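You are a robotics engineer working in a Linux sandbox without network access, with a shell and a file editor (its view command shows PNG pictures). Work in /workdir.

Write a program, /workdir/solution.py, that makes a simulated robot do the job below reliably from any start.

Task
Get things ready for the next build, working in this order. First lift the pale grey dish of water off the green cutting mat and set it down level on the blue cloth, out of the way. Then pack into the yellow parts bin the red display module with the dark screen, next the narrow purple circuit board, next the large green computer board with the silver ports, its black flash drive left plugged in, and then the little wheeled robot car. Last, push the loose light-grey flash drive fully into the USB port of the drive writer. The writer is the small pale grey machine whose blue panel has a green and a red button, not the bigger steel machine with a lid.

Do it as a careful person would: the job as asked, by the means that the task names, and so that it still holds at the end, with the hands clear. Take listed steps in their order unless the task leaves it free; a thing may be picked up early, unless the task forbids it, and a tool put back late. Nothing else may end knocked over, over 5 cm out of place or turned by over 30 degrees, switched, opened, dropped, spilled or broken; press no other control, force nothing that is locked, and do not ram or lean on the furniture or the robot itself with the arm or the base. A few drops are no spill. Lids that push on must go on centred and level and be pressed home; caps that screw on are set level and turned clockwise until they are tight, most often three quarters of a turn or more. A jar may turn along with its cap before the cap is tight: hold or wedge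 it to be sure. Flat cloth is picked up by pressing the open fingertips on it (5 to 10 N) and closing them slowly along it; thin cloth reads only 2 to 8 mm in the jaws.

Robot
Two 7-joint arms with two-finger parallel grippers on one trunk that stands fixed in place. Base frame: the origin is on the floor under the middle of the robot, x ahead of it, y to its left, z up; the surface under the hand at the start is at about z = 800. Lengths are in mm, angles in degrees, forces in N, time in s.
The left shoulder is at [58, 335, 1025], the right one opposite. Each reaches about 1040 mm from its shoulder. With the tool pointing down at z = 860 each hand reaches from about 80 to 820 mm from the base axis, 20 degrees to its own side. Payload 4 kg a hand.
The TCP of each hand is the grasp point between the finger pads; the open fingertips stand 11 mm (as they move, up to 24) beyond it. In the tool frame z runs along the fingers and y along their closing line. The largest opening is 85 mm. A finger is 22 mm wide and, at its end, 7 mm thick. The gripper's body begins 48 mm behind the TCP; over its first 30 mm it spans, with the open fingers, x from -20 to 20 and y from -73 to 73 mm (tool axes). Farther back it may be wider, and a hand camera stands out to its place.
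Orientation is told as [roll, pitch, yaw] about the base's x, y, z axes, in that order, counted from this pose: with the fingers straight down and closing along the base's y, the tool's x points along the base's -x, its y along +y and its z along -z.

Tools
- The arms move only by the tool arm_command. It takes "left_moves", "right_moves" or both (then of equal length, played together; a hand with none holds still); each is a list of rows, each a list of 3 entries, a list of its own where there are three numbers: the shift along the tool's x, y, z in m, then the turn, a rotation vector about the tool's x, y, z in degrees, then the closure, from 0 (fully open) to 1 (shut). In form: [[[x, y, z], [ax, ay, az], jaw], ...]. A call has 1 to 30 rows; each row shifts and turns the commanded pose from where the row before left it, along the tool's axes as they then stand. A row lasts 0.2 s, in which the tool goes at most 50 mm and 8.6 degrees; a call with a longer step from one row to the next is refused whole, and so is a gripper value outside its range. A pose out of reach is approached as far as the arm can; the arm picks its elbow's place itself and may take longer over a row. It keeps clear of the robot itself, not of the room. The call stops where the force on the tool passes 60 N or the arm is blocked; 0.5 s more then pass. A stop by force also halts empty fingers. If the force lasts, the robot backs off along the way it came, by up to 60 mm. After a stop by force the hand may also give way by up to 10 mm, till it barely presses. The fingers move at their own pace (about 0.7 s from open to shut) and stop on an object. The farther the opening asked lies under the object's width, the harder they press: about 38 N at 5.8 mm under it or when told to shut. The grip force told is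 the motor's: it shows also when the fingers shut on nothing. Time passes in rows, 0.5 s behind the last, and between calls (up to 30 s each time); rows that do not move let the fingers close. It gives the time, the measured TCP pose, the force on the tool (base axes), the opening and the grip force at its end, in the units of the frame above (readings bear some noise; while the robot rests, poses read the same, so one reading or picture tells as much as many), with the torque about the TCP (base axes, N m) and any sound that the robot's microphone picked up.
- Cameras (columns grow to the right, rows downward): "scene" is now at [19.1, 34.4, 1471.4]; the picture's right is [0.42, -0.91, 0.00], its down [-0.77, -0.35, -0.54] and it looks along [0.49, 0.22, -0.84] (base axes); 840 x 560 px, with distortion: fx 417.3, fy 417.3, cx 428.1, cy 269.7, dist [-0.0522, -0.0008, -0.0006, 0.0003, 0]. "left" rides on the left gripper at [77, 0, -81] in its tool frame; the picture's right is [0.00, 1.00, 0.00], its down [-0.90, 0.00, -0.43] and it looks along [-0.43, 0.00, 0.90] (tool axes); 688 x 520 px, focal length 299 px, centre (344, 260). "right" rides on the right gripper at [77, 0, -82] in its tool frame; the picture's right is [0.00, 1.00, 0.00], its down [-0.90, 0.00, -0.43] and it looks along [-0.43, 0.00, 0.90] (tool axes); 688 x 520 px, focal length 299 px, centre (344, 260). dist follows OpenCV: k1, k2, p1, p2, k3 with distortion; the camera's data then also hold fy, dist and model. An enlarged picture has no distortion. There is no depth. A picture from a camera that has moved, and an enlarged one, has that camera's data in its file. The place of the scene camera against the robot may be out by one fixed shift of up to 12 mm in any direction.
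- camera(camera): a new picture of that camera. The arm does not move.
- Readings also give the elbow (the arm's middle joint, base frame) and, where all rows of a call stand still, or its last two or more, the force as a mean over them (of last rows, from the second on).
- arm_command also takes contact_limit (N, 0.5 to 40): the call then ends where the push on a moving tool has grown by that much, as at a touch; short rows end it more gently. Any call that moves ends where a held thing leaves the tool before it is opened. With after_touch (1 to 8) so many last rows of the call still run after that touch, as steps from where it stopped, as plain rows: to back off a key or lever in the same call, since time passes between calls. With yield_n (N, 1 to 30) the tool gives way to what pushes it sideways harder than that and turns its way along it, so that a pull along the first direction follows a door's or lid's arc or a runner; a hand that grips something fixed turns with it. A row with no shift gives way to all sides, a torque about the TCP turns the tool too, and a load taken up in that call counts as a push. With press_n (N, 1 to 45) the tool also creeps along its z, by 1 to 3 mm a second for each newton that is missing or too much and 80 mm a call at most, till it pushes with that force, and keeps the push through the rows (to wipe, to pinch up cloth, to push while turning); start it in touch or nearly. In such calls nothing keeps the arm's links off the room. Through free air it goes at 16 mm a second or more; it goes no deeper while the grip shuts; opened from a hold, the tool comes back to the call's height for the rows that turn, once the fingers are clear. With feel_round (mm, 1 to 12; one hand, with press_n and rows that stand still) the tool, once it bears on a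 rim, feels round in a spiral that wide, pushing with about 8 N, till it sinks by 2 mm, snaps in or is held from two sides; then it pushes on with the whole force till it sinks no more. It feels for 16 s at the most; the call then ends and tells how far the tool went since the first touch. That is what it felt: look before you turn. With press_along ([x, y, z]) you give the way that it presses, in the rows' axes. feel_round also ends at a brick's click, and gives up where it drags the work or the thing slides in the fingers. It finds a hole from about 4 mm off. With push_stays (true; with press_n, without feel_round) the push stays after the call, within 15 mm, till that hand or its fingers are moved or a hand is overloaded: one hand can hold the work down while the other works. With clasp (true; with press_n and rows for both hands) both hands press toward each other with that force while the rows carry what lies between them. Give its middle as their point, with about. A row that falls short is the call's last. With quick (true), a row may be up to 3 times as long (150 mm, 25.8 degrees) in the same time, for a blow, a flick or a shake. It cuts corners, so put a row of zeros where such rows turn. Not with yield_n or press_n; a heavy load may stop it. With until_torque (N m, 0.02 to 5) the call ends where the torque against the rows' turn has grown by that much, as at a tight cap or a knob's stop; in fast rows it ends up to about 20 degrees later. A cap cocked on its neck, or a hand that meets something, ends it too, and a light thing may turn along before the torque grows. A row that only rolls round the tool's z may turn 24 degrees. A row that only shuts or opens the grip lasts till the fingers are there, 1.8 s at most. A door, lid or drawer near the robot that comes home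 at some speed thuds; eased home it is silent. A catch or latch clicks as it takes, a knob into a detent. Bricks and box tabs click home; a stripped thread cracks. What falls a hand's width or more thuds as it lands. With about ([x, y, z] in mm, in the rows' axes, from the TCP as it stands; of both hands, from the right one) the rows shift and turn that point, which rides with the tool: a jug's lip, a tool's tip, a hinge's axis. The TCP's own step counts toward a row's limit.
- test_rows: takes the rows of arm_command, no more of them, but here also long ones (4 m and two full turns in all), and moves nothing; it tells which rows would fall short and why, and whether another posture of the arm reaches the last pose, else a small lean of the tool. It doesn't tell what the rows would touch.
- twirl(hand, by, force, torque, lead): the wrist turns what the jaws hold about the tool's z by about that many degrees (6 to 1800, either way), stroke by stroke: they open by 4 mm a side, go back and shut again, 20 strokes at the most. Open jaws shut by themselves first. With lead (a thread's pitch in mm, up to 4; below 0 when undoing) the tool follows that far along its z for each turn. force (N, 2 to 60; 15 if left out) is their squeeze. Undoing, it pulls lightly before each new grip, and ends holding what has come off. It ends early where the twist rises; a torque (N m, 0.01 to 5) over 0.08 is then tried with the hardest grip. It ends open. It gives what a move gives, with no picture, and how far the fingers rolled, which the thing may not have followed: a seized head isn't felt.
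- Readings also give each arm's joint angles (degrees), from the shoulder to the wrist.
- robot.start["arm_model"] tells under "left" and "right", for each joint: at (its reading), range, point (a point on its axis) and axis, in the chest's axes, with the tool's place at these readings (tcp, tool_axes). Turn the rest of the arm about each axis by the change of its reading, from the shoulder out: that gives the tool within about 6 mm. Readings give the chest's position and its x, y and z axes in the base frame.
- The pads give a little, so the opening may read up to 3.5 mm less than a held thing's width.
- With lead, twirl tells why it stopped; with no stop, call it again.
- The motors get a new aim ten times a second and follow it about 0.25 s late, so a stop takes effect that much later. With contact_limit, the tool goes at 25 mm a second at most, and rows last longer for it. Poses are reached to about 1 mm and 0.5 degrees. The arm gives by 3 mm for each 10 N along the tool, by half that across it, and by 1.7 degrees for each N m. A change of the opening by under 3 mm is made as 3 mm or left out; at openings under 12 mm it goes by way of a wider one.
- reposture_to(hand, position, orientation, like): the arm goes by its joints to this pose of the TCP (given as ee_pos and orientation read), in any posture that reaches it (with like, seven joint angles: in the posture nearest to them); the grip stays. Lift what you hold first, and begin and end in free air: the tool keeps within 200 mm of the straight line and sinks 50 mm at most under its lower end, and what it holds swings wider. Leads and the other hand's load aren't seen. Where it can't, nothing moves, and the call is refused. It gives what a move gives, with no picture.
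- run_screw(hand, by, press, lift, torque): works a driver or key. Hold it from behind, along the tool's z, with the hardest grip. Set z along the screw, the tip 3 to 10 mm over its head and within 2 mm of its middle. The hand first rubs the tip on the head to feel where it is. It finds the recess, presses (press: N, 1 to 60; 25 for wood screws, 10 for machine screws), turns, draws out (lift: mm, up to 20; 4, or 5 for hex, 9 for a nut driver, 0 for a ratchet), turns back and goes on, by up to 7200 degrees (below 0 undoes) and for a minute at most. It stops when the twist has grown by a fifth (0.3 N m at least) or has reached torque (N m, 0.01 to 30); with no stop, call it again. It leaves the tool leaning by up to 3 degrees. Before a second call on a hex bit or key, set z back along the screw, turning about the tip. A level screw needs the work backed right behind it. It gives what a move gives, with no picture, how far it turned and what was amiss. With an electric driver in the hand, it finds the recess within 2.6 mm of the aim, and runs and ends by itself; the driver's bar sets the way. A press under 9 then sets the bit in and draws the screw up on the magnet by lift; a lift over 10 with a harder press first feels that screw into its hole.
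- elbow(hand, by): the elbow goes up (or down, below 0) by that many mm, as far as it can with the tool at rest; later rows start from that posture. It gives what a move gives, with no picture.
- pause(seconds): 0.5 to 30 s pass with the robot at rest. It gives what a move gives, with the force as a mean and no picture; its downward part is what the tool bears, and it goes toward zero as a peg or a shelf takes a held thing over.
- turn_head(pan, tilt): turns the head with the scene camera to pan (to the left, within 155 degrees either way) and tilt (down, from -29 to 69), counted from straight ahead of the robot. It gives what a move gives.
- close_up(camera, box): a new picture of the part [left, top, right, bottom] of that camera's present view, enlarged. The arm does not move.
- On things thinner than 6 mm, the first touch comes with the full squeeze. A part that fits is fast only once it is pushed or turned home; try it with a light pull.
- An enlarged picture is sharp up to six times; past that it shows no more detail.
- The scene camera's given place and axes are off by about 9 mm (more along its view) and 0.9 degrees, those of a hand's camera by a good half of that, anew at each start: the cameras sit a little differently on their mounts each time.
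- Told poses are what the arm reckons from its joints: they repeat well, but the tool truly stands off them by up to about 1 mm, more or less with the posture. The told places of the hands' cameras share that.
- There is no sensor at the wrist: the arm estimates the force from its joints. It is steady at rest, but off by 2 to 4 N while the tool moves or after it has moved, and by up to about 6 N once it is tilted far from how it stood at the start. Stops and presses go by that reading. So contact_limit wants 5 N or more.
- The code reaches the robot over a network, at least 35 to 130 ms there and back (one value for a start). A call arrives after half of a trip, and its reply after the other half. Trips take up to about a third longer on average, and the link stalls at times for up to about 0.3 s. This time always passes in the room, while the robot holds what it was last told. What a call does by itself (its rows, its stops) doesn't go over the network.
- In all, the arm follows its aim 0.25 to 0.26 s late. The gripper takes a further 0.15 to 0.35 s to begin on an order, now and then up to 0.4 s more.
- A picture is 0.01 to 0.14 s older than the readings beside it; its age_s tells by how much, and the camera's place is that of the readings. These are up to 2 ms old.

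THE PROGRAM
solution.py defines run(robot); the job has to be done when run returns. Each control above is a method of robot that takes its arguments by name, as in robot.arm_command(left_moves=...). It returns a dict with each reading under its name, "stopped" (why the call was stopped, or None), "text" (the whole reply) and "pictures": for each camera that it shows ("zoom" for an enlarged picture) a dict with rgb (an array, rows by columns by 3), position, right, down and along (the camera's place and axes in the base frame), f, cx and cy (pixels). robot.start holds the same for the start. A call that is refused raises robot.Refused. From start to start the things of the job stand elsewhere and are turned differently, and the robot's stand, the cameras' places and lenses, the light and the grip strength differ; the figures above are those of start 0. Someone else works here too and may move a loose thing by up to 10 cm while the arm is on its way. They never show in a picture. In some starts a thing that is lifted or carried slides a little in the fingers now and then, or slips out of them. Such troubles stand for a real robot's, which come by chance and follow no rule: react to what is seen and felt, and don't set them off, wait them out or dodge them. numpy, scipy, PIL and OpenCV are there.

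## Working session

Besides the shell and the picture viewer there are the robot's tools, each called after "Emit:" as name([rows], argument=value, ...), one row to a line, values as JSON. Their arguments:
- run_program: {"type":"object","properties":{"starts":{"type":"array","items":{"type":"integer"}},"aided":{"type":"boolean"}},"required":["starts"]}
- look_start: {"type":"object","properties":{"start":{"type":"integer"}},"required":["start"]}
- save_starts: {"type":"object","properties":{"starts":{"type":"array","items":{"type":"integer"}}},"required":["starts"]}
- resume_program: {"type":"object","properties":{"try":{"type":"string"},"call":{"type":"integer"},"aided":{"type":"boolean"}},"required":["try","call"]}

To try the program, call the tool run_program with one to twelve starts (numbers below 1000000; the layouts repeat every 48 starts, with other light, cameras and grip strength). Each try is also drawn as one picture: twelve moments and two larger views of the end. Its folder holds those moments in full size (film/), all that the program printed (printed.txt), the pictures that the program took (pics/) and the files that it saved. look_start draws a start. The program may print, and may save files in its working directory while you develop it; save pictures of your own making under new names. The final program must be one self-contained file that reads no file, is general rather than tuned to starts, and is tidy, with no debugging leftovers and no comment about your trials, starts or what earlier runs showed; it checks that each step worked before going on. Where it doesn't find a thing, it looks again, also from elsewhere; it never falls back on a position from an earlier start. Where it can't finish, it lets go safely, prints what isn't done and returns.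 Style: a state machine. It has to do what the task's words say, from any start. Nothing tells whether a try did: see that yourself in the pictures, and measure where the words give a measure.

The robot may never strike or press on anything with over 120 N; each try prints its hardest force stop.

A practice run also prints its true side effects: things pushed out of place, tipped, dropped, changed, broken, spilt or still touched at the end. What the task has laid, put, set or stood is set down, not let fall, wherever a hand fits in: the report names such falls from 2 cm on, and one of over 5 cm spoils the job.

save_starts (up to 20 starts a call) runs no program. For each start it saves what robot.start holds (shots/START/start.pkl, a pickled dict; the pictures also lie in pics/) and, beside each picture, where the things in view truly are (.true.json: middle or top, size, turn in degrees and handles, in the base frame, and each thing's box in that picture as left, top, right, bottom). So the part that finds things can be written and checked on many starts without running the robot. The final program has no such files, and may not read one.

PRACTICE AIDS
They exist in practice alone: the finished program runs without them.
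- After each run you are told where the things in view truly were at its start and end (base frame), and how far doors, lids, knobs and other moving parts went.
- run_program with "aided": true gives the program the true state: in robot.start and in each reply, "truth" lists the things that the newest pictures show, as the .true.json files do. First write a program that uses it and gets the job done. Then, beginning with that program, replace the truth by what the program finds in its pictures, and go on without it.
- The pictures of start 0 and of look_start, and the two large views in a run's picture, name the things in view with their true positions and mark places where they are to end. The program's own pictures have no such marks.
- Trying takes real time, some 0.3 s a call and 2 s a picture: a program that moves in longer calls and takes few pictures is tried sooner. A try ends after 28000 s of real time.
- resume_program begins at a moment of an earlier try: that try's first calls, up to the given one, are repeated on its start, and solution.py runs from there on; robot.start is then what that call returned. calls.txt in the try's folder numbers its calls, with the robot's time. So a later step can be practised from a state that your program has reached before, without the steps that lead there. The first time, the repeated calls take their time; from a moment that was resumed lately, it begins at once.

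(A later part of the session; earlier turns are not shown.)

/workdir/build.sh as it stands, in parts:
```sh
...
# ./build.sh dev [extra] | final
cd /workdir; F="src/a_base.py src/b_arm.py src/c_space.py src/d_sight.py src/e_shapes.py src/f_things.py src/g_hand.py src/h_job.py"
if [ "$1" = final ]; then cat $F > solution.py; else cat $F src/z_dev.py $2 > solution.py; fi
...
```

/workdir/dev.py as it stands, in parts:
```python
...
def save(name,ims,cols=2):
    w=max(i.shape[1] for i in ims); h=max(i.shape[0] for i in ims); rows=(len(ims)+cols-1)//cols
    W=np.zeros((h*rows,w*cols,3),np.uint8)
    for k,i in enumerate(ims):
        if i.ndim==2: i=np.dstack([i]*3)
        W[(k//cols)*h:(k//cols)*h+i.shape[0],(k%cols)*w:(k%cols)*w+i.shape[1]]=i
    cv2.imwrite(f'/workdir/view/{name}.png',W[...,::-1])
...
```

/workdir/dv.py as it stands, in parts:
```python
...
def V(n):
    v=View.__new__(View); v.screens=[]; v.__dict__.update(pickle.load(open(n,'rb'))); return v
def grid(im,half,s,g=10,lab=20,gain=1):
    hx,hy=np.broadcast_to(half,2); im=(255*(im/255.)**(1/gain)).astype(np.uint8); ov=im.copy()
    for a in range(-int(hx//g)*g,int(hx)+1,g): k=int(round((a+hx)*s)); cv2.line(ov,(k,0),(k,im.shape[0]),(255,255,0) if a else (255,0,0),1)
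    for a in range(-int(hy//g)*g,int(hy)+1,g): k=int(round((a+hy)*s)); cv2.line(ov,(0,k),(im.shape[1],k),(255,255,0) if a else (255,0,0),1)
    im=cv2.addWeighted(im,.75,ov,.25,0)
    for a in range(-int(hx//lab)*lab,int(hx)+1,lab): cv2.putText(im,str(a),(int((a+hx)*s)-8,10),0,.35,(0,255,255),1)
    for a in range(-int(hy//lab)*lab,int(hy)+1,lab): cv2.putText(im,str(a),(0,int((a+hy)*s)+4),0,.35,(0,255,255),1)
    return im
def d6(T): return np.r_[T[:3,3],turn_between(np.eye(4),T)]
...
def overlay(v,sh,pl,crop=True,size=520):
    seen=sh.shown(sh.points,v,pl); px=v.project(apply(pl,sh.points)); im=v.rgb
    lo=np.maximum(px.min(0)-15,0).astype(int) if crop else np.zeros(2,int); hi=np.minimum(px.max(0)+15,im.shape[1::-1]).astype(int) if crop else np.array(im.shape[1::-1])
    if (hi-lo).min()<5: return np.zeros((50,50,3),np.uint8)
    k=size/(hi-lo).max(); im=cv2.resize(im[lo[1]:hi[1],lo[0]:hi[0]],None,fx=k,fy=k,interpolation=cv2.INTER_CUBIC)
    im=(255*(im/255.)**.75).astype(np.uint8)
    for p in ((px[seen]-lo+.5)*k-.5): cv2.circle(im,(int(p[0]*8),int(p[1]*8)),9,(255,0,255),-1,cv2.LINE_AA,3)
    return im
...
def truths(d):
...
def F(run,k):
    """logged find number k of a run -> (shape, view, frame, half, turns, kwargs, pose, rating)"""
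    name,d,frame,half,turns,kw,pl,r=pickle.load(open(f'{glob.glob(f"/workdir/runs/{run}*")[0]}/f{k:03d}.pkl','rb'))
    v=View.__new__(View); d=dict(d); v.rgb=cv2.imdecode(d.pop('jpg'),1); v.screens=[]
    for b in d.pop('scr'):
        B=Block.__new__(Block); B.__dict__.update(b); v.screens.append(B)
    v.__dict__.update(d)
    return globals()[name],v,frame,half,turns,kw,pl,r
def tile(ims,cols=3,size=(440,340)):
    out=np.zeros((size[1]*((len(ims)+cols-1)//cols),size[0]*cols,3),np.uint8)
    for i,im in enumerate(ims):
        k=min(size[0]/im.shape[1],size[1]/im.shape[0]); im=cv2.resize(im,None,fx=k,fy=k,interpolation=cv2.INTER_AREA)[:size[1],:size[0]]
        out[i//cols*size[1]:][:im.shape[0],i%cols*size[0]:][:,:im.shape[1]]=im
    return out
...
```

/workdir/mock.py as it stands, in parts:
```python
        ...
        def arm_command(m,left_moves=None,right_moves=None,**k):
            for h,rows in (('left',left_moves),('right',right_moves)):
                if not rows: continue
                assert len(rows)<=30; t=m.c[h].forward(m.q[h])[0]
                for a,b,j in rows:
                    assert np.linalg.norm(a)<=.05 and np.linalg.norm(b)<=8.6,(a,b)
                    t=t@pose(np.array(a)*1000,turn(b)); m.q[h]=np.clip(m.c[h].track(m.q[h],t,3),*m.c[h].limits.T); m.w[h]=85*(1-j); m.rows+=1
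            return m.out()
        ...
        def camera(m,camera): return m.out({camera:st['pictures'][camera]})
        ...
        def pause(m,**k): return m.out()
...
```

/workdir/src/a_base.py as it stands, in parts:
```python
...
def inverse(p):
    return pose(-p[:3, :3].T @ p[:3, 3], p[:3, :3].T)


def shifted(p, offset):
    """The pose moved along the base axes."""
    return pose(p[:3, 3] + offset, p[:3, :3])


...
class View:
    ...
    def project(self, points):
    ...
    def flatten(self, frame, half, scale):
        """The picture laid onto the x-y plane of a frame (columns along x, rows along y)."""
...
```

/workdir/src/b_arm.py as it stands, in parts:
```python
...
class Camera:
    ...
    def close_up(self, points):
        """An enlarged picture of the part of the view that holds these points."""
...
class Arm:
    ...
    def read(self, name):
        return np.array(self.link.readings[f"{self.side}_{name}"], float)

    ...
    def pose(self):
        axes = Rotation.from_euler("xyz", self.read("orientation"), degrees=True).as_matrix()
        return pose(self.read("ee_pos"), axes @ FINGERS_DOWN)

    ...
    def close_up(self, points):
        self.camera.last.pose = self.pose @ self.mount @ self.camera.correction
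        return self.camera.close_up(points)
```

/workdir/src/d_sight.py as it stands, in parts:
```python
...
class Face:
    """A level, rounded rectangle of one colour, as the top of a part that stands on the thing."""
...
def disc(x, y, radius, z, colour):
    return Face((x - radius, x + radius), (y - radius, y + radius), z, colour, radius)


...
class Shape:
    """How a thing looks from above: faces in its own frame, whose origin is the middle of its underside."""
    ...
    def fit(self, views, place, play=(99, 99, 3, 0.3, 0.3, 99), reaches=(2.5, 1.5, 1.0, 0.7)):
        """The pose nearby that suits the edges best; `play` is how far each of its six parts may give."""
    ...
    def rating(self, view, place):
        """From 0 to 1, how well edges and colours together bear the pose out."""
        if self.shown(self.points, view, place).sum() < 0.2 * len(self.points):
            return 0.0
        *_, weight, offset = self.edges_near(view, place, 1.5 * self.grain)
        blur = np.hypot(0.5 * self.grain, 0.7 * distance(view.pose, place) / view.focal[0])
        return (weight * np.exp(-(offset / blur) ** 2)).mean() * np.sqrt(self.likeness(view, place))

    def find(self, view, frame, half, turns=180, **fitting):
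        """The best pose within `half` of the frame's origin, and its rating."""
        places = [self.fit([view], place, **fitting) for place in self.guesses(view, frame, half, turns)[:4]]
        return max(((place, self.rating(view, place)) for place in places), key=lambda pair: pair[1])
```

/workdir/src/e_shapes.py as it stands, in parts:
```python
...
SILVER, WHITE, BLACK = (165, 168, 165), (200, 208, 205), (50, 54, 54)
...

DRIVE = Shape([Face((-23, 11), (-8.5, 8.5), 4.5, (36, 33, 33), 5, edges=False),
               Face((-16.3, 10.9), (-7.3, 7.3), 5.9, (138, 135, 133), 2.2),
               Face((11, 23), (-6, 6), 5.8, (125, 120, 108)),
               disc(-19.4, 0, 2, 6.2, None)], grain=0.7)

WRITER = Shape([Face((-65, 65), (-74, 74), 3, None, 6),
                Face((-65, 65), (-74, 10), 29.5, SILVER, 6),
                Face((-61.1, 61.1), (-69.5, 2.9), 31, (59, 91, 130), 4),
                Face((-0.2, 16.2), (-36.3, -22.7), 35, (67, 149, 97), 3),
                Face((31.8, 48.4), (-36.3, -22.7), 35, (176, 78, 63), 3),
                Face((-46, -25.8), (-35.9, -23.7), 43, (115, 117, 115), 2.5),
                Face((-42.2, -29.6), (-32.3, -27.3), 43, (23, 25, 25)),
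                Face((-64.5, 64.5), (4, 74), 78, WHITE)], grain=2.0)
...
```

Emit:
run_program(starts=[0,1], aided=true)

```text
start 0: the program crashed; ended at 93 s after 47 calls; force stops 0; side effects: none; picture: runs/014_start0/film.png
truly, at the start (base frame, mm): water dish middle [570.0, 195.0, 819.0], turned 0.0 degrees; screen cloth middle [377.0, 348.0, 801.0], its own corners [[261.0, 457.0, 801.0], [267.0, 239.0, 802.0], [487.0, 244.0, 801.0], [481.0, 461.0, 801.0]], 100% lying open; display module middle [686.0, 43.0, 809.0], turned -78.0 degrees; board bin top [381.0, -195.0, 804.0], turned -169.0 degrees; microcontroller board middle [639.0, 48.0, 814.0], turned -79.0 degrees; single-board computer middle [618.0, -14.0, 816.0], turned 62.0 degrees; robot car middle [710.0, 175.0, 818.0], turned -93.0 degrees; flash drive writer middle [962.0, 64.0, 839.0], turned -107.0 degrees; parts bin middle [381.0, -195.0, 862.0], turned -169.0 degrees; probe lead middle [522.0, -245.0, 815.0]; multimeter dial middle [577.0, -250.0, 839.0], turned to 0.0 degrees (shut 0.0, open 120.0); multimeter middle [589.0, -250.0, 820.0], turned -90.0 degrees; ultrasonic distance sensor middle [648.0, -81.0, 818.0], turned -79.0 degrees; small lithium cell middle [635.0, -122.0, 805.0], turned -86.0 degrees; servo motor middle [545.0, 335.0, 813.0], turned -55.0 degrees; charger module middle [669.0, -109.0, 808.0], turned -108.0 degrees
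truly, at the end (base frame, mm): water dish middle [570.0, 195.0, 819.0], turned 0.0 degrees; screen cloth middle [377.0, 348.0, 801.0], its own corners [[261.0, 457.0, 801.0], [267.0, 239.0, 802.0], [487.0, 244.0, 801.0], [481.0, 461.0, 801.0]], 100% lying open; display module middle [686.0, 43.0, 809.0], turned -78.0 degrees; board bin top [381.0, -195.0, 804.0], turned -169.0 degrees; microcontroller board middle [639.0, 48.0, 814.0], turned -79.0 degrees; single-board computer middle [618.0, -14.0, 816.0], turned 62.0 degrees; robot car middle [710.0, 175.0, 818.0], turned -93.0 degrees; flash drive writer middle [962.0, 64.0, 839.0], turned -107.0 degrees; board brush middle [570.0, -615.0, 817.0], turned -10.0 degrees; vice jaw middle [570.0, 443.0, 826.0], slid to 0.0 (shut 0.0, open 30.0); meter probe middle [522.0, -388.0, 805.0], turned -90.0 degrees; board vice middle [570.0, 470.0, 820.0], turned -90.0 degrees; lithium cell middle [580.0, -548.0, 812.0], turned -90.0 degrees; lithium cell middle [580.0, -514.0, 812.0], turned -90.0 degrees; lithium cell middle [580.0, -480.0, 812.0], turned -90.0 degrees; cell tray middle [580.0, -515.0, 805.0], turned -90.0 degrees
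truly, parts that move: multimeter dial turns from 0 (shut) to 120 (open) degrees: 0 at the start, 0 to 0 on the way, 0 at the end; vice jaw slides from 0 (shut) to 30 (open) mm: 0 at the start, 0 to 0 on the way, 0 at the end; left robot wheel turns from 0 (shut) to 360 (open) degrees: -0 at the start, -0 to -0 on the way, -0 at the end; task lamp arm turns from 0 (shut) to 50 (open) degrees: 0 at the start, 0 to 0 on the way, 0 at the end; robot power switch slides from 0 (shut) to 8 (open) mm: 0 at the start, 0 to 0 on the way, 0 at the end
Traceback (most recent call last):
  File "solution.py", line 1338, in run
    _, hand, final, flip, roll, lean = max(opts, key=lambda o: o[0])
                                       ~~~^^^^^^^^^^^^^^^^^^^^^^^^^^
ValueError: max() iterable argument is empty

start 1: the program ran to its end; ended at 214 s after 100 calls; force stops 0; side effects: none; picture: runs/014_start1/film.png
truly, at the start (base frame, mm): water dish middle [570.0, 195.0, 819.0], turned 0.0 degrees; screen cloth middle [377.0, 348.0, 801.0], its own corners [[261.0, 457.0, 801.0], [267.0, 239.0, 802.0], [487.0, 244.0, 801.0], [481.0, 461.0, 801.0]], 100% lying open; display module middle [686.0, 43.0, 809.0], turned -78.0 degrees; board bin top [350.0, -171.0, 804.0], turned -146.0 degrees; microcontroller board middle [639.0, 48.0, 814.0], turned -79.0 degrees; single-board computer middle [618.0, -14.0, 816.0], turned 62.0 degrees; robot car middle [710.0, 175.0, 818.0], turned -93.0 degrees; flash drive writer middle [931.0, -82.0, 839.0], turned -6.0 degrees; parts bin middle [350.0, -171.0, 862.0], turned -146.0 degrees; multimeter dial middle [577.0, -250.0, 839.0], turned to 0.0 degrees (shut 0.0, open 120.0); probe lead middle [522.0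, -245.0, 815.0]; ultrasonic distance sensor middle [648.0, -81.0, 818.0], turned -79.0 degrees; multimeter middle [589.0, -250.0, 820.0], turned -90.0 degrees; small lithium cell middle [635.0, -122.0, 805.0], turned -86.0 degrees; touch sensor middle [607.0, 42.0, 808.0], turned -79.0 degrees; flash drive middle [667.0, -39.0, 822.0], turned 62.0 degrees
truly, at the end (base frame, mm): water dish middle [570.0, 195.0, 819.0], turned 0.0 degrees; screen cloth middle [377.0, 348.0, 801.0], its own corners [[261.0, 457.0, 801.0], [267.0, 239.0, 802.0], [487.0, 244.0, 801.0], [481.0, 461.0, 801.0]], 100% lying open; display module middle [686.0, 43.0, 809.0], turned -78.0 degrees; board bin top [350.0, -171.0, 804.0], turned -146.0 degrees; microcontroller board middle [639.0, 48.0, 814.0], turned -79.0 degrees; single-board computer middle [618.0, -14.0, 816.0], turned 62.0 degrees; robot car middle [710.0, 175.0, 818.0], turned -93.0 degrees; flash drive writer middle [929.0, -82.0, 839.0], turned -8.0 degrees; board brush middle [570.0, -615.0, 817.0], turned -10.0 degrees; vice jaw middle [570.0, 443.0, 826.0], slid to 0.0 (shut 0.0, open 30.0); meter probe middle [522.0, -388.0, 805.0], turned -90.0 degrees; board vice middle [570.0, 470.0, 820.0], turned -90.0 degrees; lithium cell middle [580.0, -548.0, 812.0], turned -90.0 degrees; lithium cell middle [580.0, -514.0, 812.0], turned -90.0 degrees; lithium cell middle [580.0, -480.0, 812.0], turned -90.0 degrees; cell tray middle [580.0, -515.0, 805.0], turned -90.0 degrees
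truly, parts that move: multimeter dial turns from 0 (shut) to 120 (open) degrees: 0 at the start, 0 to 0 on the way, 0 at the end; vice jaw slides from 0 (shut) to 30 (open) mm: 0 at the start, 0 to 0 on the way, 0 at the end; vice screw turns from 0 (shut) to 1800 (open) degrees: 0 at the start, 0 to 0 on the way, 0 at the end; left robot wheel turns from 0 (shut) to 360 (open) degrees: -0 at the start, -0 to -0 on the way, -0 at the end; robot power switch slides from 0 (shut) to 8 (open) mm: 0 at the start, 0 to 0 on the way, 0 at the end; task lamp arm turns from 0 (shut) to 50 (open) degrees: 0 at the start, 0 to 0 on the way, 0 at the end; power supply switch turns from -24 (shut) to 24 (open) degrees: -24 at the start, -24 to -24 on the way, -24 at the end; voltage dial turns from 0 (shut) to 240 (open) degrees: 0 at the start, 0 to 0 on the way, 0 at the end
```

```bash
cd /workdir && sed -n '/== grasp/,$p' runs/014_start1/log.txt | sed 's/\(left\|right\) joints allow[^|]*| //' | cut -c1-330; cat >> dv.py <<'E'
def pics(run,names,cols=3,size=(440,340),gain=.7):
    d=glob.glob(f"/workdir/runs/{run}*")[0]; ims=[]
    for n in names:
        im=np.ascontiguousarray((255*(V(f'{d}/{n}.pkl').rgb/255.)**gain).astype(np.uint8)); cv2.putText(im,n,(4,26),0,.9,(0,255,255),2); ims.append(im)
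    save('f',[tile(ims,cols,size)],1)
E
python -c "
from dv import *
pics('014_start1',['ho0_g0','ho0_h','ho0_t2','ho1_g0','ho1_t1','ho1_g2','inhand','above','touch','pressed','after','end'],4,(390,300))"
```

```text
== grasp flash drive call 50 real 86
51 t110 arm r 4  P 270.4 -541.4 1087.2 O -0.2 0.1 -179.9 F 0.3 -0.6 0.1 w 32.8 g 0.0 
52 t115 arm r 23  P 755.3 -221.8 901.9 O -0.4 -10.3 20.1 F 2.4 0.7 1.7 w 32.8 g 0.0 
   find#10 DRIVE call 53 r 0.83 749.6 -229.9 802.6 -0.1 0.4 20.1 | rel 1.6 -5.2 -1.7 -0.0 0.4 0.2 0.2s
54 t117 arm r 3  P 757.9 -227.4 899.4 O 0.3 -10.0 20.1 F 0.1 -0.2 0.4 w 32.8 g 0.1 
   find#11 DRIVE call 55 r 0.83 749.7 -230.2 802.1 -0.0 0.2 20.1 | rel 0.0 -0.3 -0.5 0.0 0.2 -0.1 0.2s
56 t119 arm r 6  P 758.3 -227.5 867.0 O -0.2 -9.8 20.2 F 0.1 2.0 0.5 w 32.8 g 0.1 
57 t123 arm r 17 {'contact_limit': 6.0} P 758.3 -226.6 828.6 O 0.3 -9.9 20.1 F 1.2 0.7 1.6 w 32.8 g 0.2 
58 t125 arm r 4  P 758.3 -226.6 828.7 O 0.3 -9.9 20.1 F 1.1 0.6 1.6 w 16.8 g 40.6 
59 t128 arm r 14  P 758.4 -227.1 908.6 O 0.3 -9.9 20.1 F 0.6 -1.2 -1.0 w 16.8 g 40.7 
   find#12 DRIVE call 60 r 0.72 749.7 -230.7 881.1 -0.4 -0.3 21.1 | rel -0.4 -0.5 -1.2 -0.7 -0.4 1.0 0.2s
meet 520.0 0.0 1000.0 73.8 43.0 -117.4
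61 t136 arm r 30  P 453.1 -91.3 1159.6 O -37.1 51.6 176.5 F -1.4 0.1 -1.5 w 16.8 g 41.1 
62 t139 arm r 10  P 501.0 -20.6 999.4 O -16.1 57.4 -146.7 F -0.8 -0.5 0.1 w 16.8 g 40.3 
   find#13 DRIVE call 64 r 0.47 519.5 -0.9 1004.0 77.1 45.2 -116.2 | rel -4.8 -0.1 4.1 -0.4 2.9 -1.1 0.2s
65 t142 arm l 4  P 270.7 540.6 1089.4 O 0.1 0.2 179.9 F 1.2 -0.3 2.4 w 22.8 g 0.1 
66 t146 arm l 15  P 465.9 69.0 1075.6 O 30.2 51.1 165.5 F -1.4 0.4 -2.9 w 22.8 g 0.1 
68 t148 arm l 9  P 500.5 25.9 1042.5 O 31.0 51.2 166.0 F -1.2 -0.5 -1.7 w 22.8 g 0.1 
69 t152 arm l 14 {'contact_limit': 6.0} P 513.7 9.7 1028.9 O 30.3 51.0 166.0 F -1.2 0.1 -2.0 w 22.8 g 0.0 
short 0.0 want 513.6 9.8 1028.7 130.0 -33.7 58.9 giver F 0.2 0.1 -0.6
72 t154 arm l 4  P 515.5 12.0 1028.3 O 30.0 51.1 166.0 F 1.0 0.8 -2.8 w 6.8 g 40.0 
giver F -2.1 -2.2 0.6 500.0 -21.4 999.7 -126.5 -48.7 -65.5
74 t156 arm r 4  P 500.9 -20.5 999.6 O -16.2 57.5 -146.7 F 0.1 -0.6 0.0 w 34.8 g 0.2 
76 t159 arm r 10  P 453.2 -81.1 1046.7 O -16.0 57.4 -146.7 F 0.0 0.7 0.0 w 34.8 g 0.1 
79 t163 arm r 15  P 270.3 -540.3 1089.9 O 0.0 -0.1 180.0 F 1.2 -1.3 -0.9 w 34.8 g 0.1 
80 t168 arm l 16  P 785.6 -97.9 943.4 O 0.3 65.2 174.9 F -1.1 -0.2 -1.3 w 6.8 g 39.9 
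   find#14 WRITER call 81 r 0.71 929.9 -82.6 799.9 -0.1 -0.2 -5.9 | rel 0.2 -2.3 -1.2 -0.1 -0.2 -0.3 0.3s
   find#15 PORT call 82 r 0.79 891.6 -109.4 842.6 -0.1 -0.2 -5.8 | rel 0.7 -0.4 -0.2 0.0 0.0 0.1 0.1s
83 t170 arm l 3  P 812.0 -102.1 916.5 O 0.3 65.2 174.9 F -0.4 -1.3 -1.1 w 6.8 g 40.6 
   find#16 WRITER call 84 r 0.72 930.4 -82.6 799.7 -0.0 -0.3 -6.0 | rel 0.5 0.1 -0.2 0.0 -0.3 -0.1 0.3s
   find#17 PORT call 85 r 0.80 891.9 -109.4 842.2 -0.0 -0.3 -5.9 | rel 0.7 -0.5 -0.3 0.0 0.0 0.1 0.1s
two views 892.2 -109.4 841.7 -0.0 -0.3 -5.8
87 t173 arm l 9  P 876.6 -107.8 910.8 O -0.9 65.1 173.4 F 0.0 0.2 -0.7 w 6.8 g 39.7 
88 t175 arm l 7  P 876.1 -107.6 892.6 O 0.1 65.2 174.3 F -0.8 -0.2 -0.1 w 6.8 g 40.2 
target 876.6 -107.8 876.3 149.0 -7.3 95.4
90 t178 arm l 11 {'contact_limit': 6.0} P 876.4 -108.3 883.6 O 0.0 65.2 174.7 F -3.6 1.3 2.7 w 6.8 g 40.3 
short 0.0
92 t195 arm l 5 {'press_n': 25, 'press_along': [-0.9077774785329087, -6.938893903907228e-18, 0.41945208244617727], 'feel_round': 5} P 874.9 -106.3 883.0 O 0.5 65.6 171.6 F -9.4 3.2 7.0 w 6.8 g 40.3 
     > the left tool went since the first touch: [-1.5, 2.1, -0.7]
94 t198 arm l 4  P 875.4 -106.1 882.8 O 0.5 65.7 171.7 F 0.3 -0.2 -2.4 w 22.8 g 0.1 
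95 t200 arm l 8  P 877.7 -105.7 923.9 O 0.5 65.6 171.7 F -0.3 -0.6 -1.1 w 22.8 g 0.1 
96 t202 arm l 7  P 837.8 -101.5 924.6 O 0.6 65.7 171.7 F 2.1 0.2 -2.0 w 22.8 g 0.0 
98 t211 rep l 0  P 329.7 299.8 1050.6 O -0.1 0.0 179.9 F 2.1 -0.4 1.2 w 22.8 g 0.0 
99 t214 arm l 9  P 270.0 540.4 1089.8 O 0.0 0.0 180.0 F 1.3 -1.1 0.9 w 22.8 g 0.1 Traceback (most recent call last):
  File "<string>", line 3, in <module>
    pics('014_start1',['ho0_g0','ho0_h','ho0_t2','ho1_g0','ho1_t1','ho1_g2','inhand','above','touch','pressed','after','end'],4,(390,300))
    ~~~~^^^^^^^^^^^^^^^^^^^^^^^^^^^^^^^^^^^^^^^^^^^^^^^^^^^^^^^^^^^^^^^^^^^^^^^^^^^^^^^^^^^^^^^^^^^^^^^^^^^^^^^^^^^^^^^^^^^^^^^^^^^^^^^^^^
  File "/workdir/dv.py", line 77, in pics
    im=np.ascontiguousarray((255*(V(f'{d}/{n}.pkl').rgb/255.)**gain).astype(np.uint8)); cv2.putText(im,n,(4,26),0,.9,(0,255,255),2); ims.append(im)
                                  ~^^^^^^^^^^^^^^^^
  File "/workdir/dv.py", line 6, in V
    v=View.__new__(View); v.screens=[]; v.__dict__.update(pickle.load(open(n,'rb'))); return v
                                                                      ~~~~^^^^^^^^
FileNotFoundError: [Errno 2] No such file or directory: '/workdir/runs/014_start1/ho1_g0.pkl'
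```

View /workdir/view/f.png

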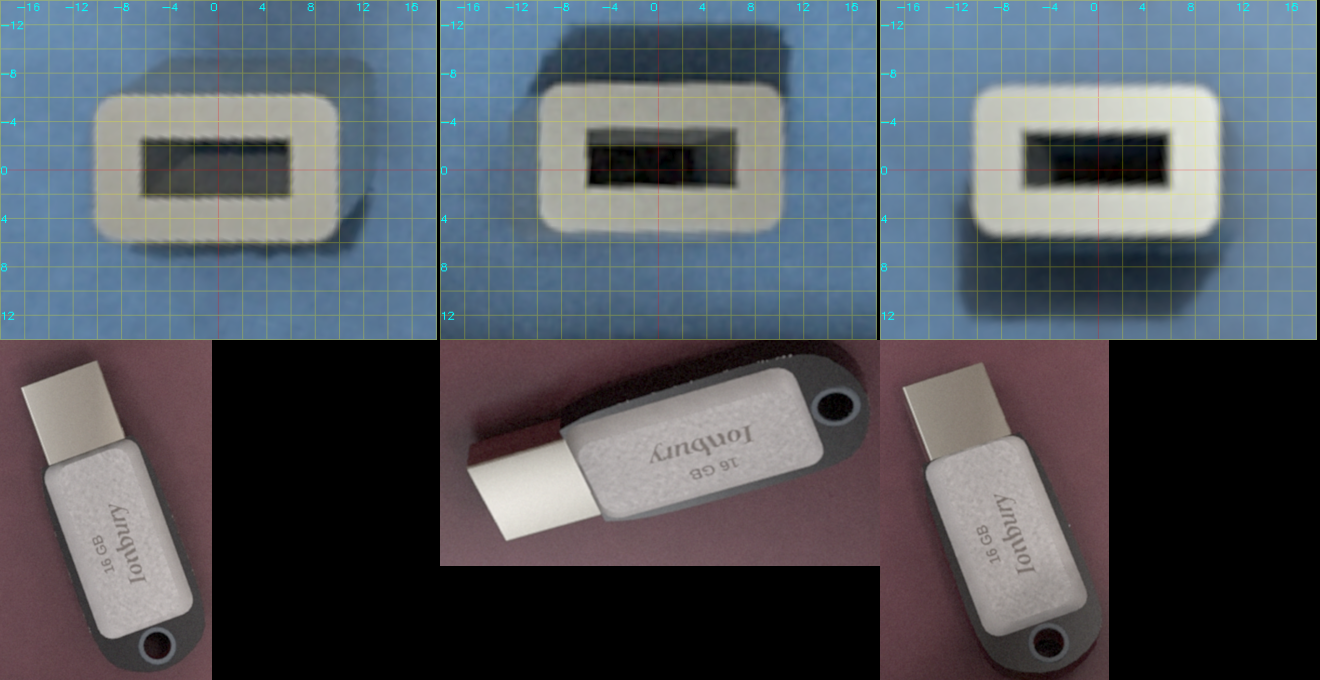

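```bash
cd /workdir && python -c "
from dv import *
pics('014_start1',['ho0_g0','ho0_t0','ho0_h','ho0_g1','ho0_g2','ho0_t2','inhand','above','touch','pressed','after','end'],4,(390,300))"
```

```text
(no output)
```

View /workdir/view/f.png

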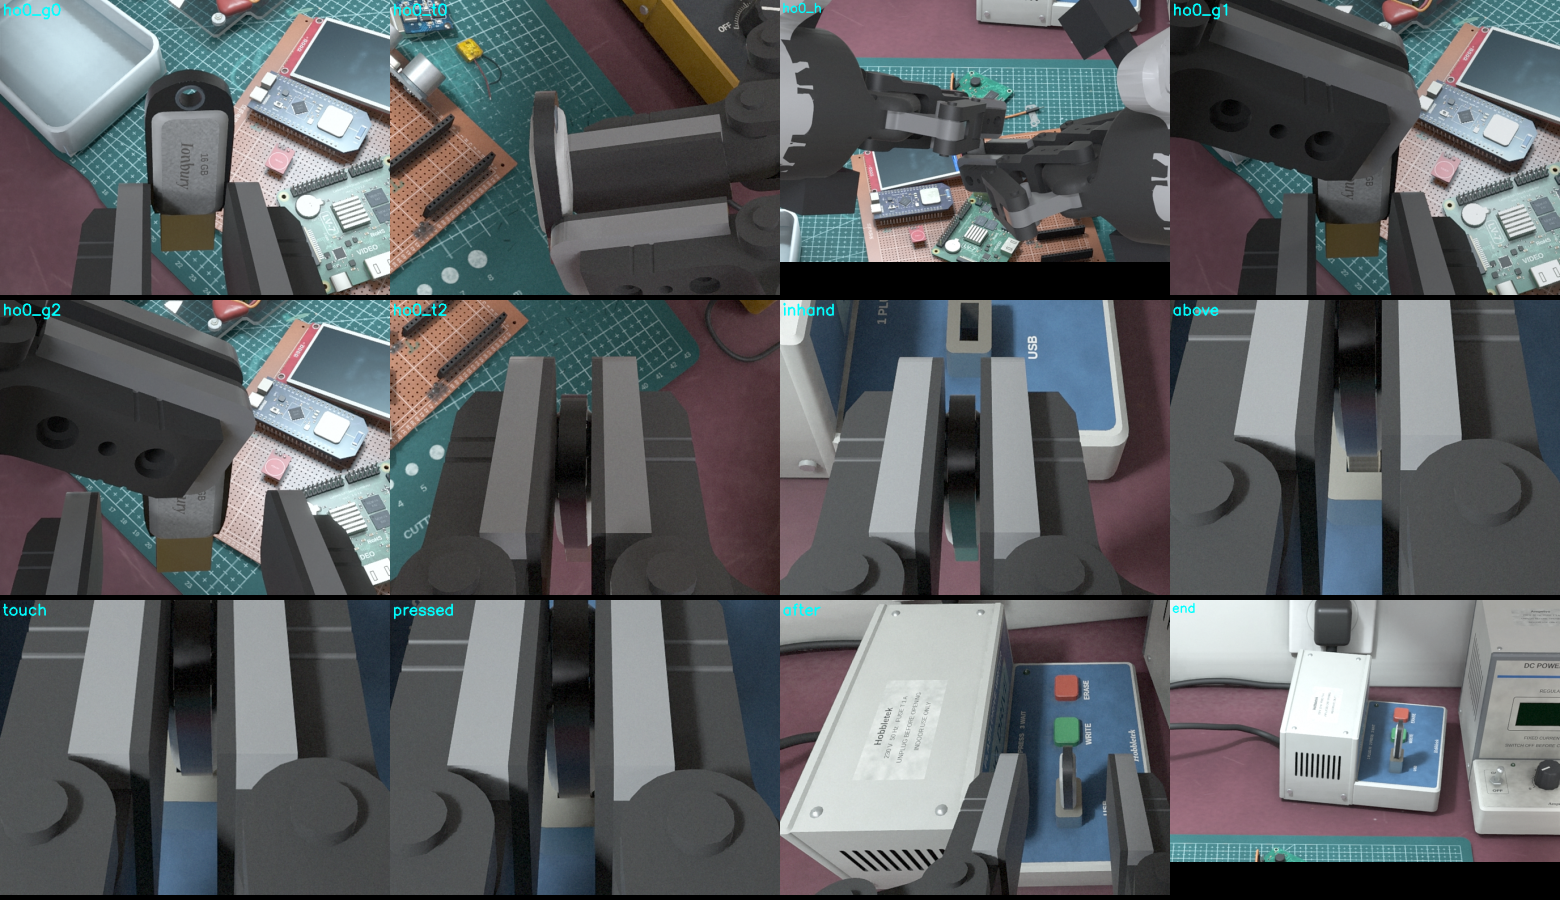

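```bash
cd /workdir && python - <<'E'
from dv import *
d='runs/014_start1/'
g=lambda im:(255*(im/255.)**.6).astype(np.uint8)
a=V(d+'after.pkl'); e=V(d+'end.pkl'); print(a.rgb.shape,e.rgb.shape)
def crop(v,c,h):
    p=v.project(np.array(c,float)).astype(int); return cv2.resize(g(v.rgb[max(0,p[1]-h):p[1]+h,max(0,p[0]-h):p[0]+h]),(480,480),interpolation=cv2.INTER_CUBIC)
sh,v,fr,_,_,_,pl,r=F('014_start1',13)
print(DRIVE.rating(v,fr), DRIVE.rating(v,DRIVE.fit([v],fr,play=(99,99,1,1,3,99))), d6(inverse(fr)@DRIVE.fit([v],fr,play=(99,99,1,1,3,99))))
save('f',[crop(a,(890,-108,855),90),crop(e,(890,-108,855),70),overlay(v,sh,pl,size=480)],3)
E
```

```text
(520, 688, 3) (564, 840, 3)
0.4139156256462782 0.5865044897436783 [-0.69 -0.   -0.21 -0.09  0.14 -0.02]
```

View /workdir/view/f.png

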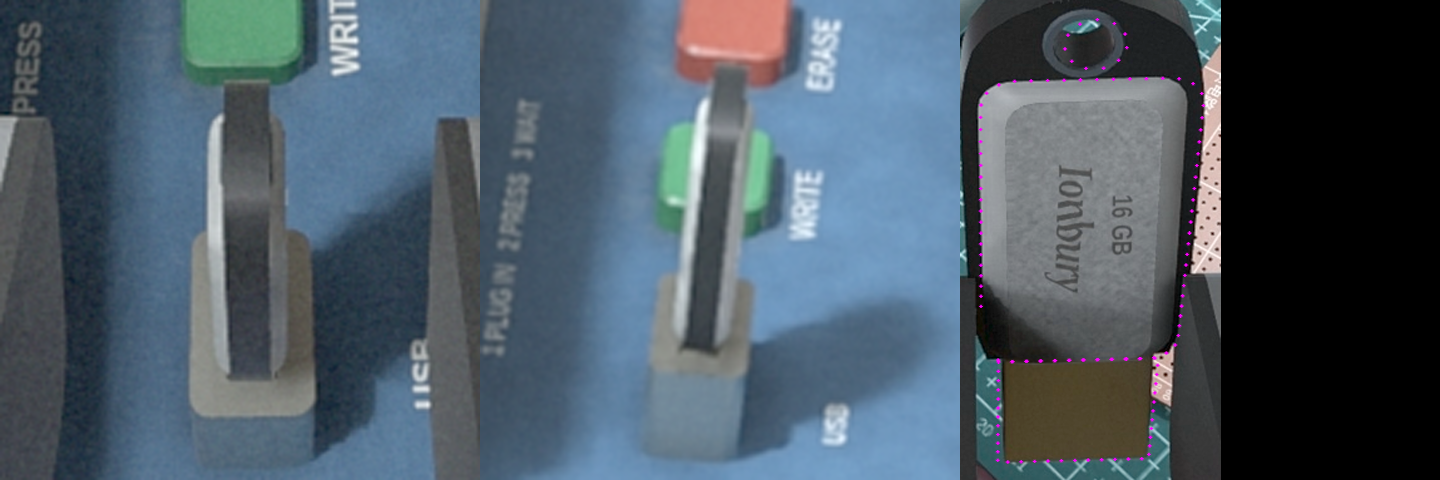

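```bash
cd /workdir && sed -n '88,94p' runs/014_start1/calls.txt | cut -c1-150; cat > solution.py <<'E'
import numpy as np, cv2
from scipy.spatial.transform import Rotation
def run(robot):
    r=robot.start
    def st(tag,r): print(tag,r['time_s'],r['left_ee_pos'],r['left_orientation'],r['left_contact_force'],r['left_moment'],r['stopped'] if 'stopped' in r else '',[l for l in r.get('text','').split('\n') if 'heard' in l or 'went' in l])
    r=robot.pause(seconds=.5); st('0',r)
    R=Rotation.from_euler('xyz',r['left_orientation'],degrees=True).as_matrix()@np.diag([-1.,1,-1])
    dn=(np.array([0,0,-1.])@R)
    still=lambda j,n:[[[0,0,0],[0,0,0],j]]*n
    for f in (8,14,20,28,36):
        r=robot.arm_command(left_moves=still(1,8),press_n=f,press_along=dn.tolist()); st(f,r)
    r=robot.arm_command(left_moves=still(.7,5)); st('open',r)
    R=Rotation.from_euler('xyz',r['left_orientation'],degrees=True).as_matrix()@np.diag([-1.,1,-1])
    r=robot.arm_command(left_moves=[[(np.array([0,0,.008])@R).tolist(),[0,0,0],.7]]*5+[[(np.array([-.01,0,0])@R).tolist(),[0,0,0],.7]]*4+still(.7,2))
    z=robot.close_up(camera='left',box=[260,160,430,290]); cv2.imwrite('z.png',z['pictures']['zoom']['rgb'][...,::-1])
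    z=robot.camera(camera='left'); cv2.imwrite('y.png',z['pictures']['left']['rgb'][...,::-1])
    print([t for t in z['truth'] if 'drive' in t['name']])
E
```

```text
88 175.1 s arm_command
89 175.2 s close_up
90 178.1 s arm_command
91 178.3 s close_up
92 195.4 s arm_command
93 195.6 s close_up
94 197.8 s arm_command
```

Emit:
resume_program(try="014_start1", call=91, aided=true)

```text
start 1: the program ran to its end; ended at 197 s after 10 calls; force stops 0; side effects: none; picture: runs/015_start1/film.png
truly, at the start (base frame, mm): water dish middle [570.0, 195.0, 819.0], turned 0.0 degrees; screen cloth middle [377.0, 348.0, 801.0], its own corners [[261.0, 457.0, 801.0], [267.0, 239.0, 802.0], [487.0, 244.0, 801.0], [481.0, 461.0, 801.0]], 100% lying open; display module middle [686.0, 43.0, 809.0], turned -78.0 degrees; board bin top [350.0, -171.0, 804.0], turned -146.0 degrees; microcontroller board middle [639.0, 48.0, 814.0], turned -79.0 degrees; single-board computer middle [618.0, -14.0, 816.0], turned 62.0 degrees; robot car middle [710.0, 175.0, 818.0], turned -93.0 degrees; flash drive writer middle [931.0, -82.0, 839.0], turned -6.0 degrees; parts bin middle [350.0, -171.0, 862.0], turned -146.0 degrees; multimeter dial middle [577.0, -250.0, 839.0], turned to 0.0 degrees (shut 0.0, open 120.0); probe lead middle [522.0, -245.0, 815.0]; ultrasonic distance sensor middle [648.0, -81.0, 818.0], turned -79.0 degrees; multimeter middle [589.0, -250.0, 820.0], turned -90.0 degrees; small lithium cell middle [635.0, -122.0, 805.0], turned -86.0 degrees; touch sensor middle [607.0, 42.0, 808.0], turned -79.0 degrees; flash drive middle [667.0, -39.0, 822.0], turned 62.0 degrees
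truly, at the end (base frame, mm): water dish middle [570.0, 195.0, 819.0], turned 0.0 degrees; screen cloth middle [377.0, 348.0, 801.0], its own corners [[261.0, 457.0, 801.0], [267.0, 239.0, 802.0], [487.0, 244.0, 801.0], [481.0, 461.0, 801.0]], 100% lying open; display module middle [686.0, 43.0, 809.0], turned -78.0 degrees; board bin top [350.0, -171.0, 804.0], turned -146.0 degrees; robot car middle [710.0, 175.0, 818.0], turned -93.0 degrees; flash drive writer middle [931.0, -82.0, 839.0], turned -6.0 degrees; flash drive middle [892.0, -109.0, 854.0], turned 175.0 degrees; power supply switch middle [859.0, -198.0, 846.0], turned to -24.0 degrees (shut -24.0, open 24.0); write button middle [936.0, -113.0, 832.0], slid to -0.0 (shut 0.0, open 3.0); erase button middle [968.0, -116.0, 832.0], slid to -0.0 (shut 0.0, open 3.0); voltage dial middle [863.0, -244.0, 843.0], turned to 0.0 degrees (shut 0.0, open 240.0); sound module middle [774.0, -5.0, 812.0], turned -34.0 degrees; bench power supply middle [920.0, -250.0, 870.0], turned -90.0 degrees; test lamp plug middle [863.0, -294.0, 850.0], turned -90.0 degrees; flash drive writer plug middle [1045.0, -50.0, 885.0], turned -90.0 degrees; test lamp bulb middle [710.0, -295.0, 833.0], turned -90.0 degrees
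truly, parts that move: multimeter dial turns from 0 (shut) to 120 (open) degrees: 0 at the start, 0 to 0 on the way, 0 at the end; vice jaw slides from 0 (shut) to 30 (open) mm: 0 at the start, 0 to 0 on the way, 0 at the end; vice screw turns from 0 (shut) to 1800 (open) degrees: 0 at the start, 0 to 0 on the way, 0 at the end; left robot wheel turns from 0 (shut) to 360 (open) degrees: -0 at the start, -0 to -0 on the way, -0 at the end; robot power switch slides from 0 (shut) to 8 (open) mm: 0 at the start, 0 to 0 on the way, 0 at the end; task lamp arm turns from 0 (shut) to 50 (open) degrees: 0 at the start, 0 to 0 on the way, 0 at the end; voltage dial turns from 0 (shut) to 240 (open) degrees: 0 at the start, 0 to 0 on the way, 0 at the end; write button slides from 0 (shut) to 3 (open) mm: -0 at the start, -0 to -0 on the way, -0 at the end
0 179.4 [876.3, -108.0, 883.6] [0.0, 65.2, 174.7] [-3.5, 1.2, 2.7] [0.01, -0.13, 0.1] None []
8 181.7 [876.2, -108.0, 883.4] [0.1, 65.4, 174.9] [-6.4, 2.8, 7.7] [0.03, -0.09, 0.15] None []
14 183.9 [876.2, -108.2, 883.1] [0.2, 65.8, 175.0] [-8.4, 4.6, 13.7] [0.07, -0.11, 0.15] None []
20 186.2 [876.8, -108.2, 881.8] [0.5, 66.3, 175.3] [-9.5, 6.1, 20.2] [0.09, -0.14, 0.13] None ['heard: snap']
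28 188.5 [877.0, -108.3, 881.5] [0.7, 67.0, 175.6] [-13.7, 8.2, 27.9] [0.14, -0.25, 0.16] None []
36 191.2 [877.0, -108.3, 881.3] [0.7, 67.9, 175.6] [-4.1, 2.2, 1.7] [-0.08, -0.06, 0.1] stopped in row 8 (left hand): the arm was blocked; the commanded pose is now the measured one []
open 193.7 [876.9, -108.2, 881.4] [0.6, 68.0, 175.3] [-0.8, 0.1, -0.4] [-0.12, -0.04, 0.22] None []
[{'name': 'flash drive writer', 'centre': [931.0, -82.0, 839.0], 'size': [130.0, 148.0, 78.0], 'yaw': -6.0, 'tilt': 0, 'foot_top_z': [800.0, 878.0]}, {'name': 'flash drive', 'centre': [892.0, -109.0, 854.0], 'size': [17.0, 7.0, 46.0], 'yaw': 175.0, 'tilt': 0, 'foot_top_z': [831.0, 877.0]}]
```

```bash
cd /workdir
python - <<'E'
from dv import *
ims=[]
sh,v,fr,_,_,_,pl,r=F('014_start1',12); p=DRIVE.fit([v],fr,play=(99,99,.5,1,1,99)); print(d6(inverse(fr)@p))
for z in (5.5,7): ims.append(grid(v.flatten(p@pose((0,0,z)),(26,12),12)[0],(26,12),12,2,4,1.8))
sh,v,fr,_,_,_,pl,r=F('014_start1',11); p=DRIVE.fit([v],shifted(pl,(0,0,0)),play=(99,99,.5,1,1,99))
for z in (5.5,7): ims.append(grid(v.flatten(p@pose((0,0,z)),(26,12),12)[0],(26,12),12,2,4,1.8))
for n in ('ho0_t2','inhand'):
    v=V('runs/014_start1/'+n+'.pkl'); ims.append(cv2.rotate((255*(v.rgb[60:500,250:400]/255.)**.5).astype(np.uint8),cv2.ROTATE_90_COUNTERCLOCKWISE))
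save('f',[tile(ims,2,(630,295))],1)
E
```

```text
[-1.36 -0.54 -0.2  -0.16  0.21  0.98]
```

View /workdir/view/f.png

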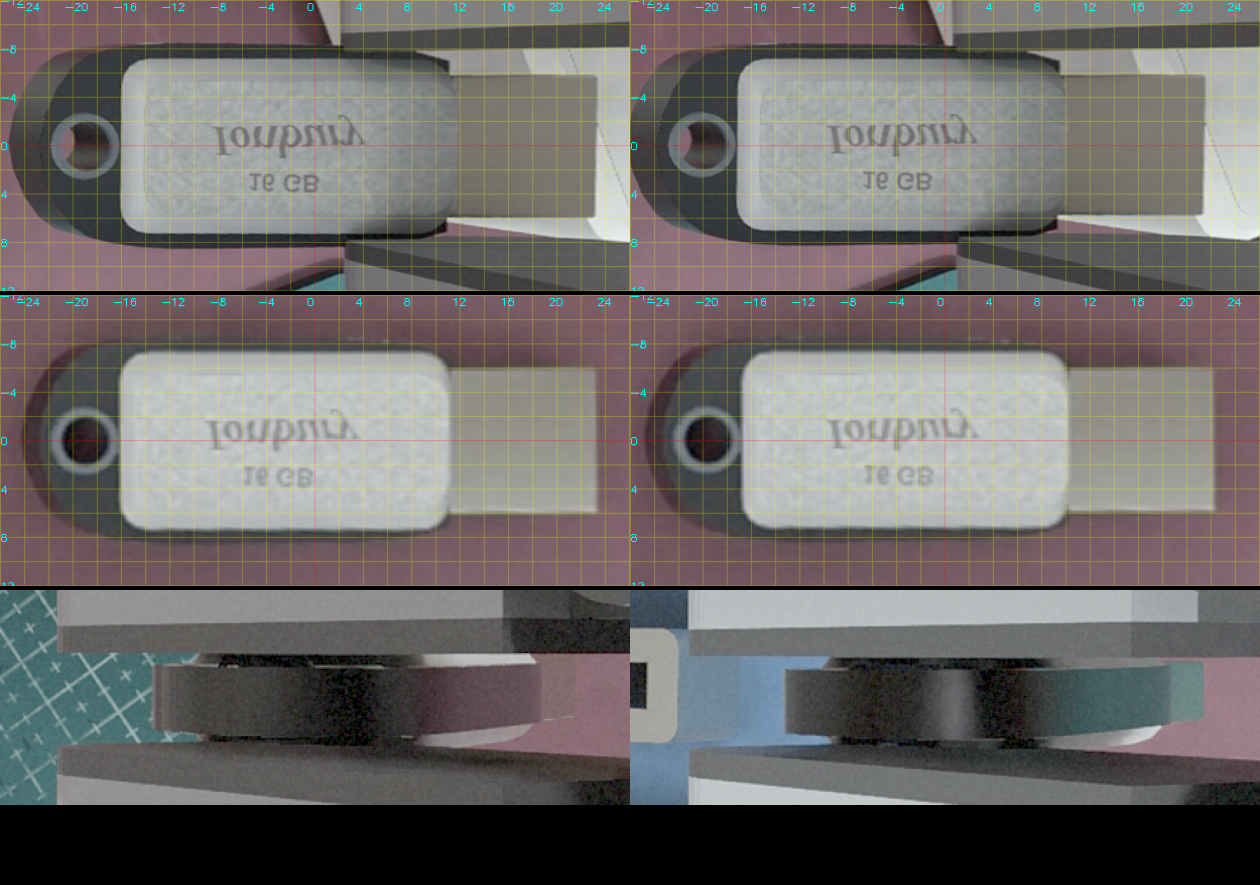

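```bash
cd /workdir && python - <<'E'
s=open('src/e_shapes.py').read()
a=s.index('DRIVE = Shape'); b=s.index('WRITER = Shape')
s=s[:a]+'''DRIVE = Shape([Face((-22.9, 11), (-8.3, 8.3), 5.4, (42, 42, 44), 6, edges=False),
               Face((-16.4, 11), (-7.35, 7.35), 5.8, (138, 135, 133), 2.2),
               Face((11, 23), (-6, 6), 5.7, (125, 120, 108)),
               disc(-19.4, 0, 2.7, 5.6, None)], grain=0.7)

PORT = Shape([Face((-10.1, 10.1), (-6.1, 6.1), 0, SILVER, 2.3), Face((-6.3, 6.3), (-2.5, 2.5), 0, (45, 47, 47))], grain=0.5)

'''+s[b:]
s=s.replace("Face((-46, -25.8), (-35.9, -23.7), 43, (115, 117, 115), 2.5)","Face((-45.3, -25.1), (-36.7, -24.5), 43, (140, 142, 140), 2.3)").replace("Face((-42.2, -29.6), (-32.3, -27.3), 43, (23, 25, 25))","Face((-41.5, -28.9), (-33.1, -28.1), 43, (35, 37, 37))")
open('src/e_shapes.py','w').write(s)
E
python - <<'E'
from dv import *
for k in (8,9,10,11,12,13):
    sh,v,fr,half,turns,kw,pl,r=F('014_start1',k); p,r2=DRIVE.find(v,fr,half,turns,**kw); print(k,round(r,2),round(r2,2),d6(p),d6(inverse(fr)@p))
for d in ['runs/010_start%d/'%s for s in (0,1,3,34,47)]:
    T=truths(d); out=[]
    for n in sorted(glob.glob(d+'drive_?.pkl')):
        p,r=DRIVE.find(V(n),T['drive'],10,10); out.append(np.r_[r,d6(inverse(T['drive'])@p)[:3]])
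    print(d,*out)
    for n in sorted(glob.glob(d+'writer_?.pkl')):
        v=V(n); p,r=WRITER.find(v,T['writer'],10,10); q,r2=PORT.find(v,p@pose((-35.2,-30.6,43)),4,3,play=(99,99,.3,.1,.1,1)); print('   w',round(r,2),round(r2,2),d6(inverse(T['writer'])@p),d6(inverse(p)@q))
E
grep -n "BIN" -A6 src/e_shapes.py | tail -8
```

```text
8 0.7 0.74 [ 745.69 -225.27  804.92   -0.05   -0.13   19.98] [-6.44  2.21  1.92 -0.05 -0.13 19.98]
9 0.73 0.77 [ 745.83 -225.43  804.7    -0.03   -0.13   19.97] [-0.65  0.02  1.7  -0.03 -0.13 19.97]
10 0.83 0.78 [ 749.94 -229.74  802.04   -0.08    0.34   20.15] [ 1.99 -5.23 -2.23 -0.02  0.34  0.21]
11 0.83 0.79 [ 750.03 -230.    801.62   -0.02    0.2    20.06] [ 0.37 -0.26 -0.94  0.02  0.2  -0.08]
12 0.72 0.74 [ 750.1  -230.46  880.77   -0.26   -0.46   21.11] [ 0.09 -0.44 -1.59 -0.63 -0.5   0.95]
13 0.47 0.65 [ 520.79    1.63  997.83   73.86   42.92 -117.03] [-0.01  0.03 -0.78 -0.35 -0.09 -0.08]
runs/010_start0/ [ 0.78 -0.72  1.2  -1.72] [ 0.7   0.67  1.47 -0.84] [ 0.7  -1.06  0.65 -2.34]
   w 0.7 0.81 [ 0.67 -1.97 -0.43 -0.08 -0.08  0.42] [-36.06 -30.02  43.01   0.    -0.     0.04]
runs/010_start1/ [0.79 0.39 0.2  0.29] [ 0.71  0.62 -0.59  0.6 ] [ 0.74  0.33  0.53 -0.4 ]
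   w 0.72 0.73 [-1.02 -0.4  -0.32 -0.02 -0.    0.04] [-35.62 -30.81  43.02  -0.     0.     0.02]
runs/010_start3/ [ 0.8  -0.41  0.38  0.09] [ 0.68 -0.79  0.17  0.13] [ 0.78 -1.03  0.57 -0.12] [ 0.73 -0.55  0.24 -0.37]
   w 0.66 0.49 [-0.75 -1.17 -0.01  0.02 -0.05  0.36] [-35.96 -30.41  43.03  -0.     0.     0.03]
   w 0.74 0.59 [-0.84 -1.41 -0.29  0.24 -0.01  0.49] [-36.58 -30.26  43.03  -0.     0.     0.12]
runs/010_start34/ [ 0.79 -0.09  0.63  1.02] [ 0.7  -0.64 -1.59  0.79] [ 0.73 -0.29  1.14  0.72]
   w 0.63 0.72 [-0.56 -2.98  2.7   0.    0.    0.13] [-35.98 -30.36  42.99   0.01   0.     0.02]
runs/010_start47/ [ 0.8   1.05 -0.22  0.1 ] [ 0.68  0.74 -0.51  0.35] [ 0.75  0.88 -0.26 -0.39]
   w 0.69 0.82 [ 0.72 -3.1  -1.92 -0.08 -0.08  0.07] [-35.93 -30.26  43.    -0.     0.     0.08]
63:BIN = Shape([Face((-68, 68), (-110.5, 110.5), 4, (125, 98, 24), edges=False)], grain=2.0, lines=[
64-    *([(s * x, -113, 125), (s * x, 113, 125)] for s in (-1, 1) for x in (72.5, 75)),
65-    *([(-70, y, z), (70, y, z)] for y, z in ((117.5, 125), (115, 125))),
66-    [(-62, -116.3, 65), (62, -116.3, 65)],
67-    *([(s * 63, -117.5, 125), end] for s in (-1, 1) for end in ((s * 71, -117.5, 125), (s * 63, -116.3, 65)))])
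```

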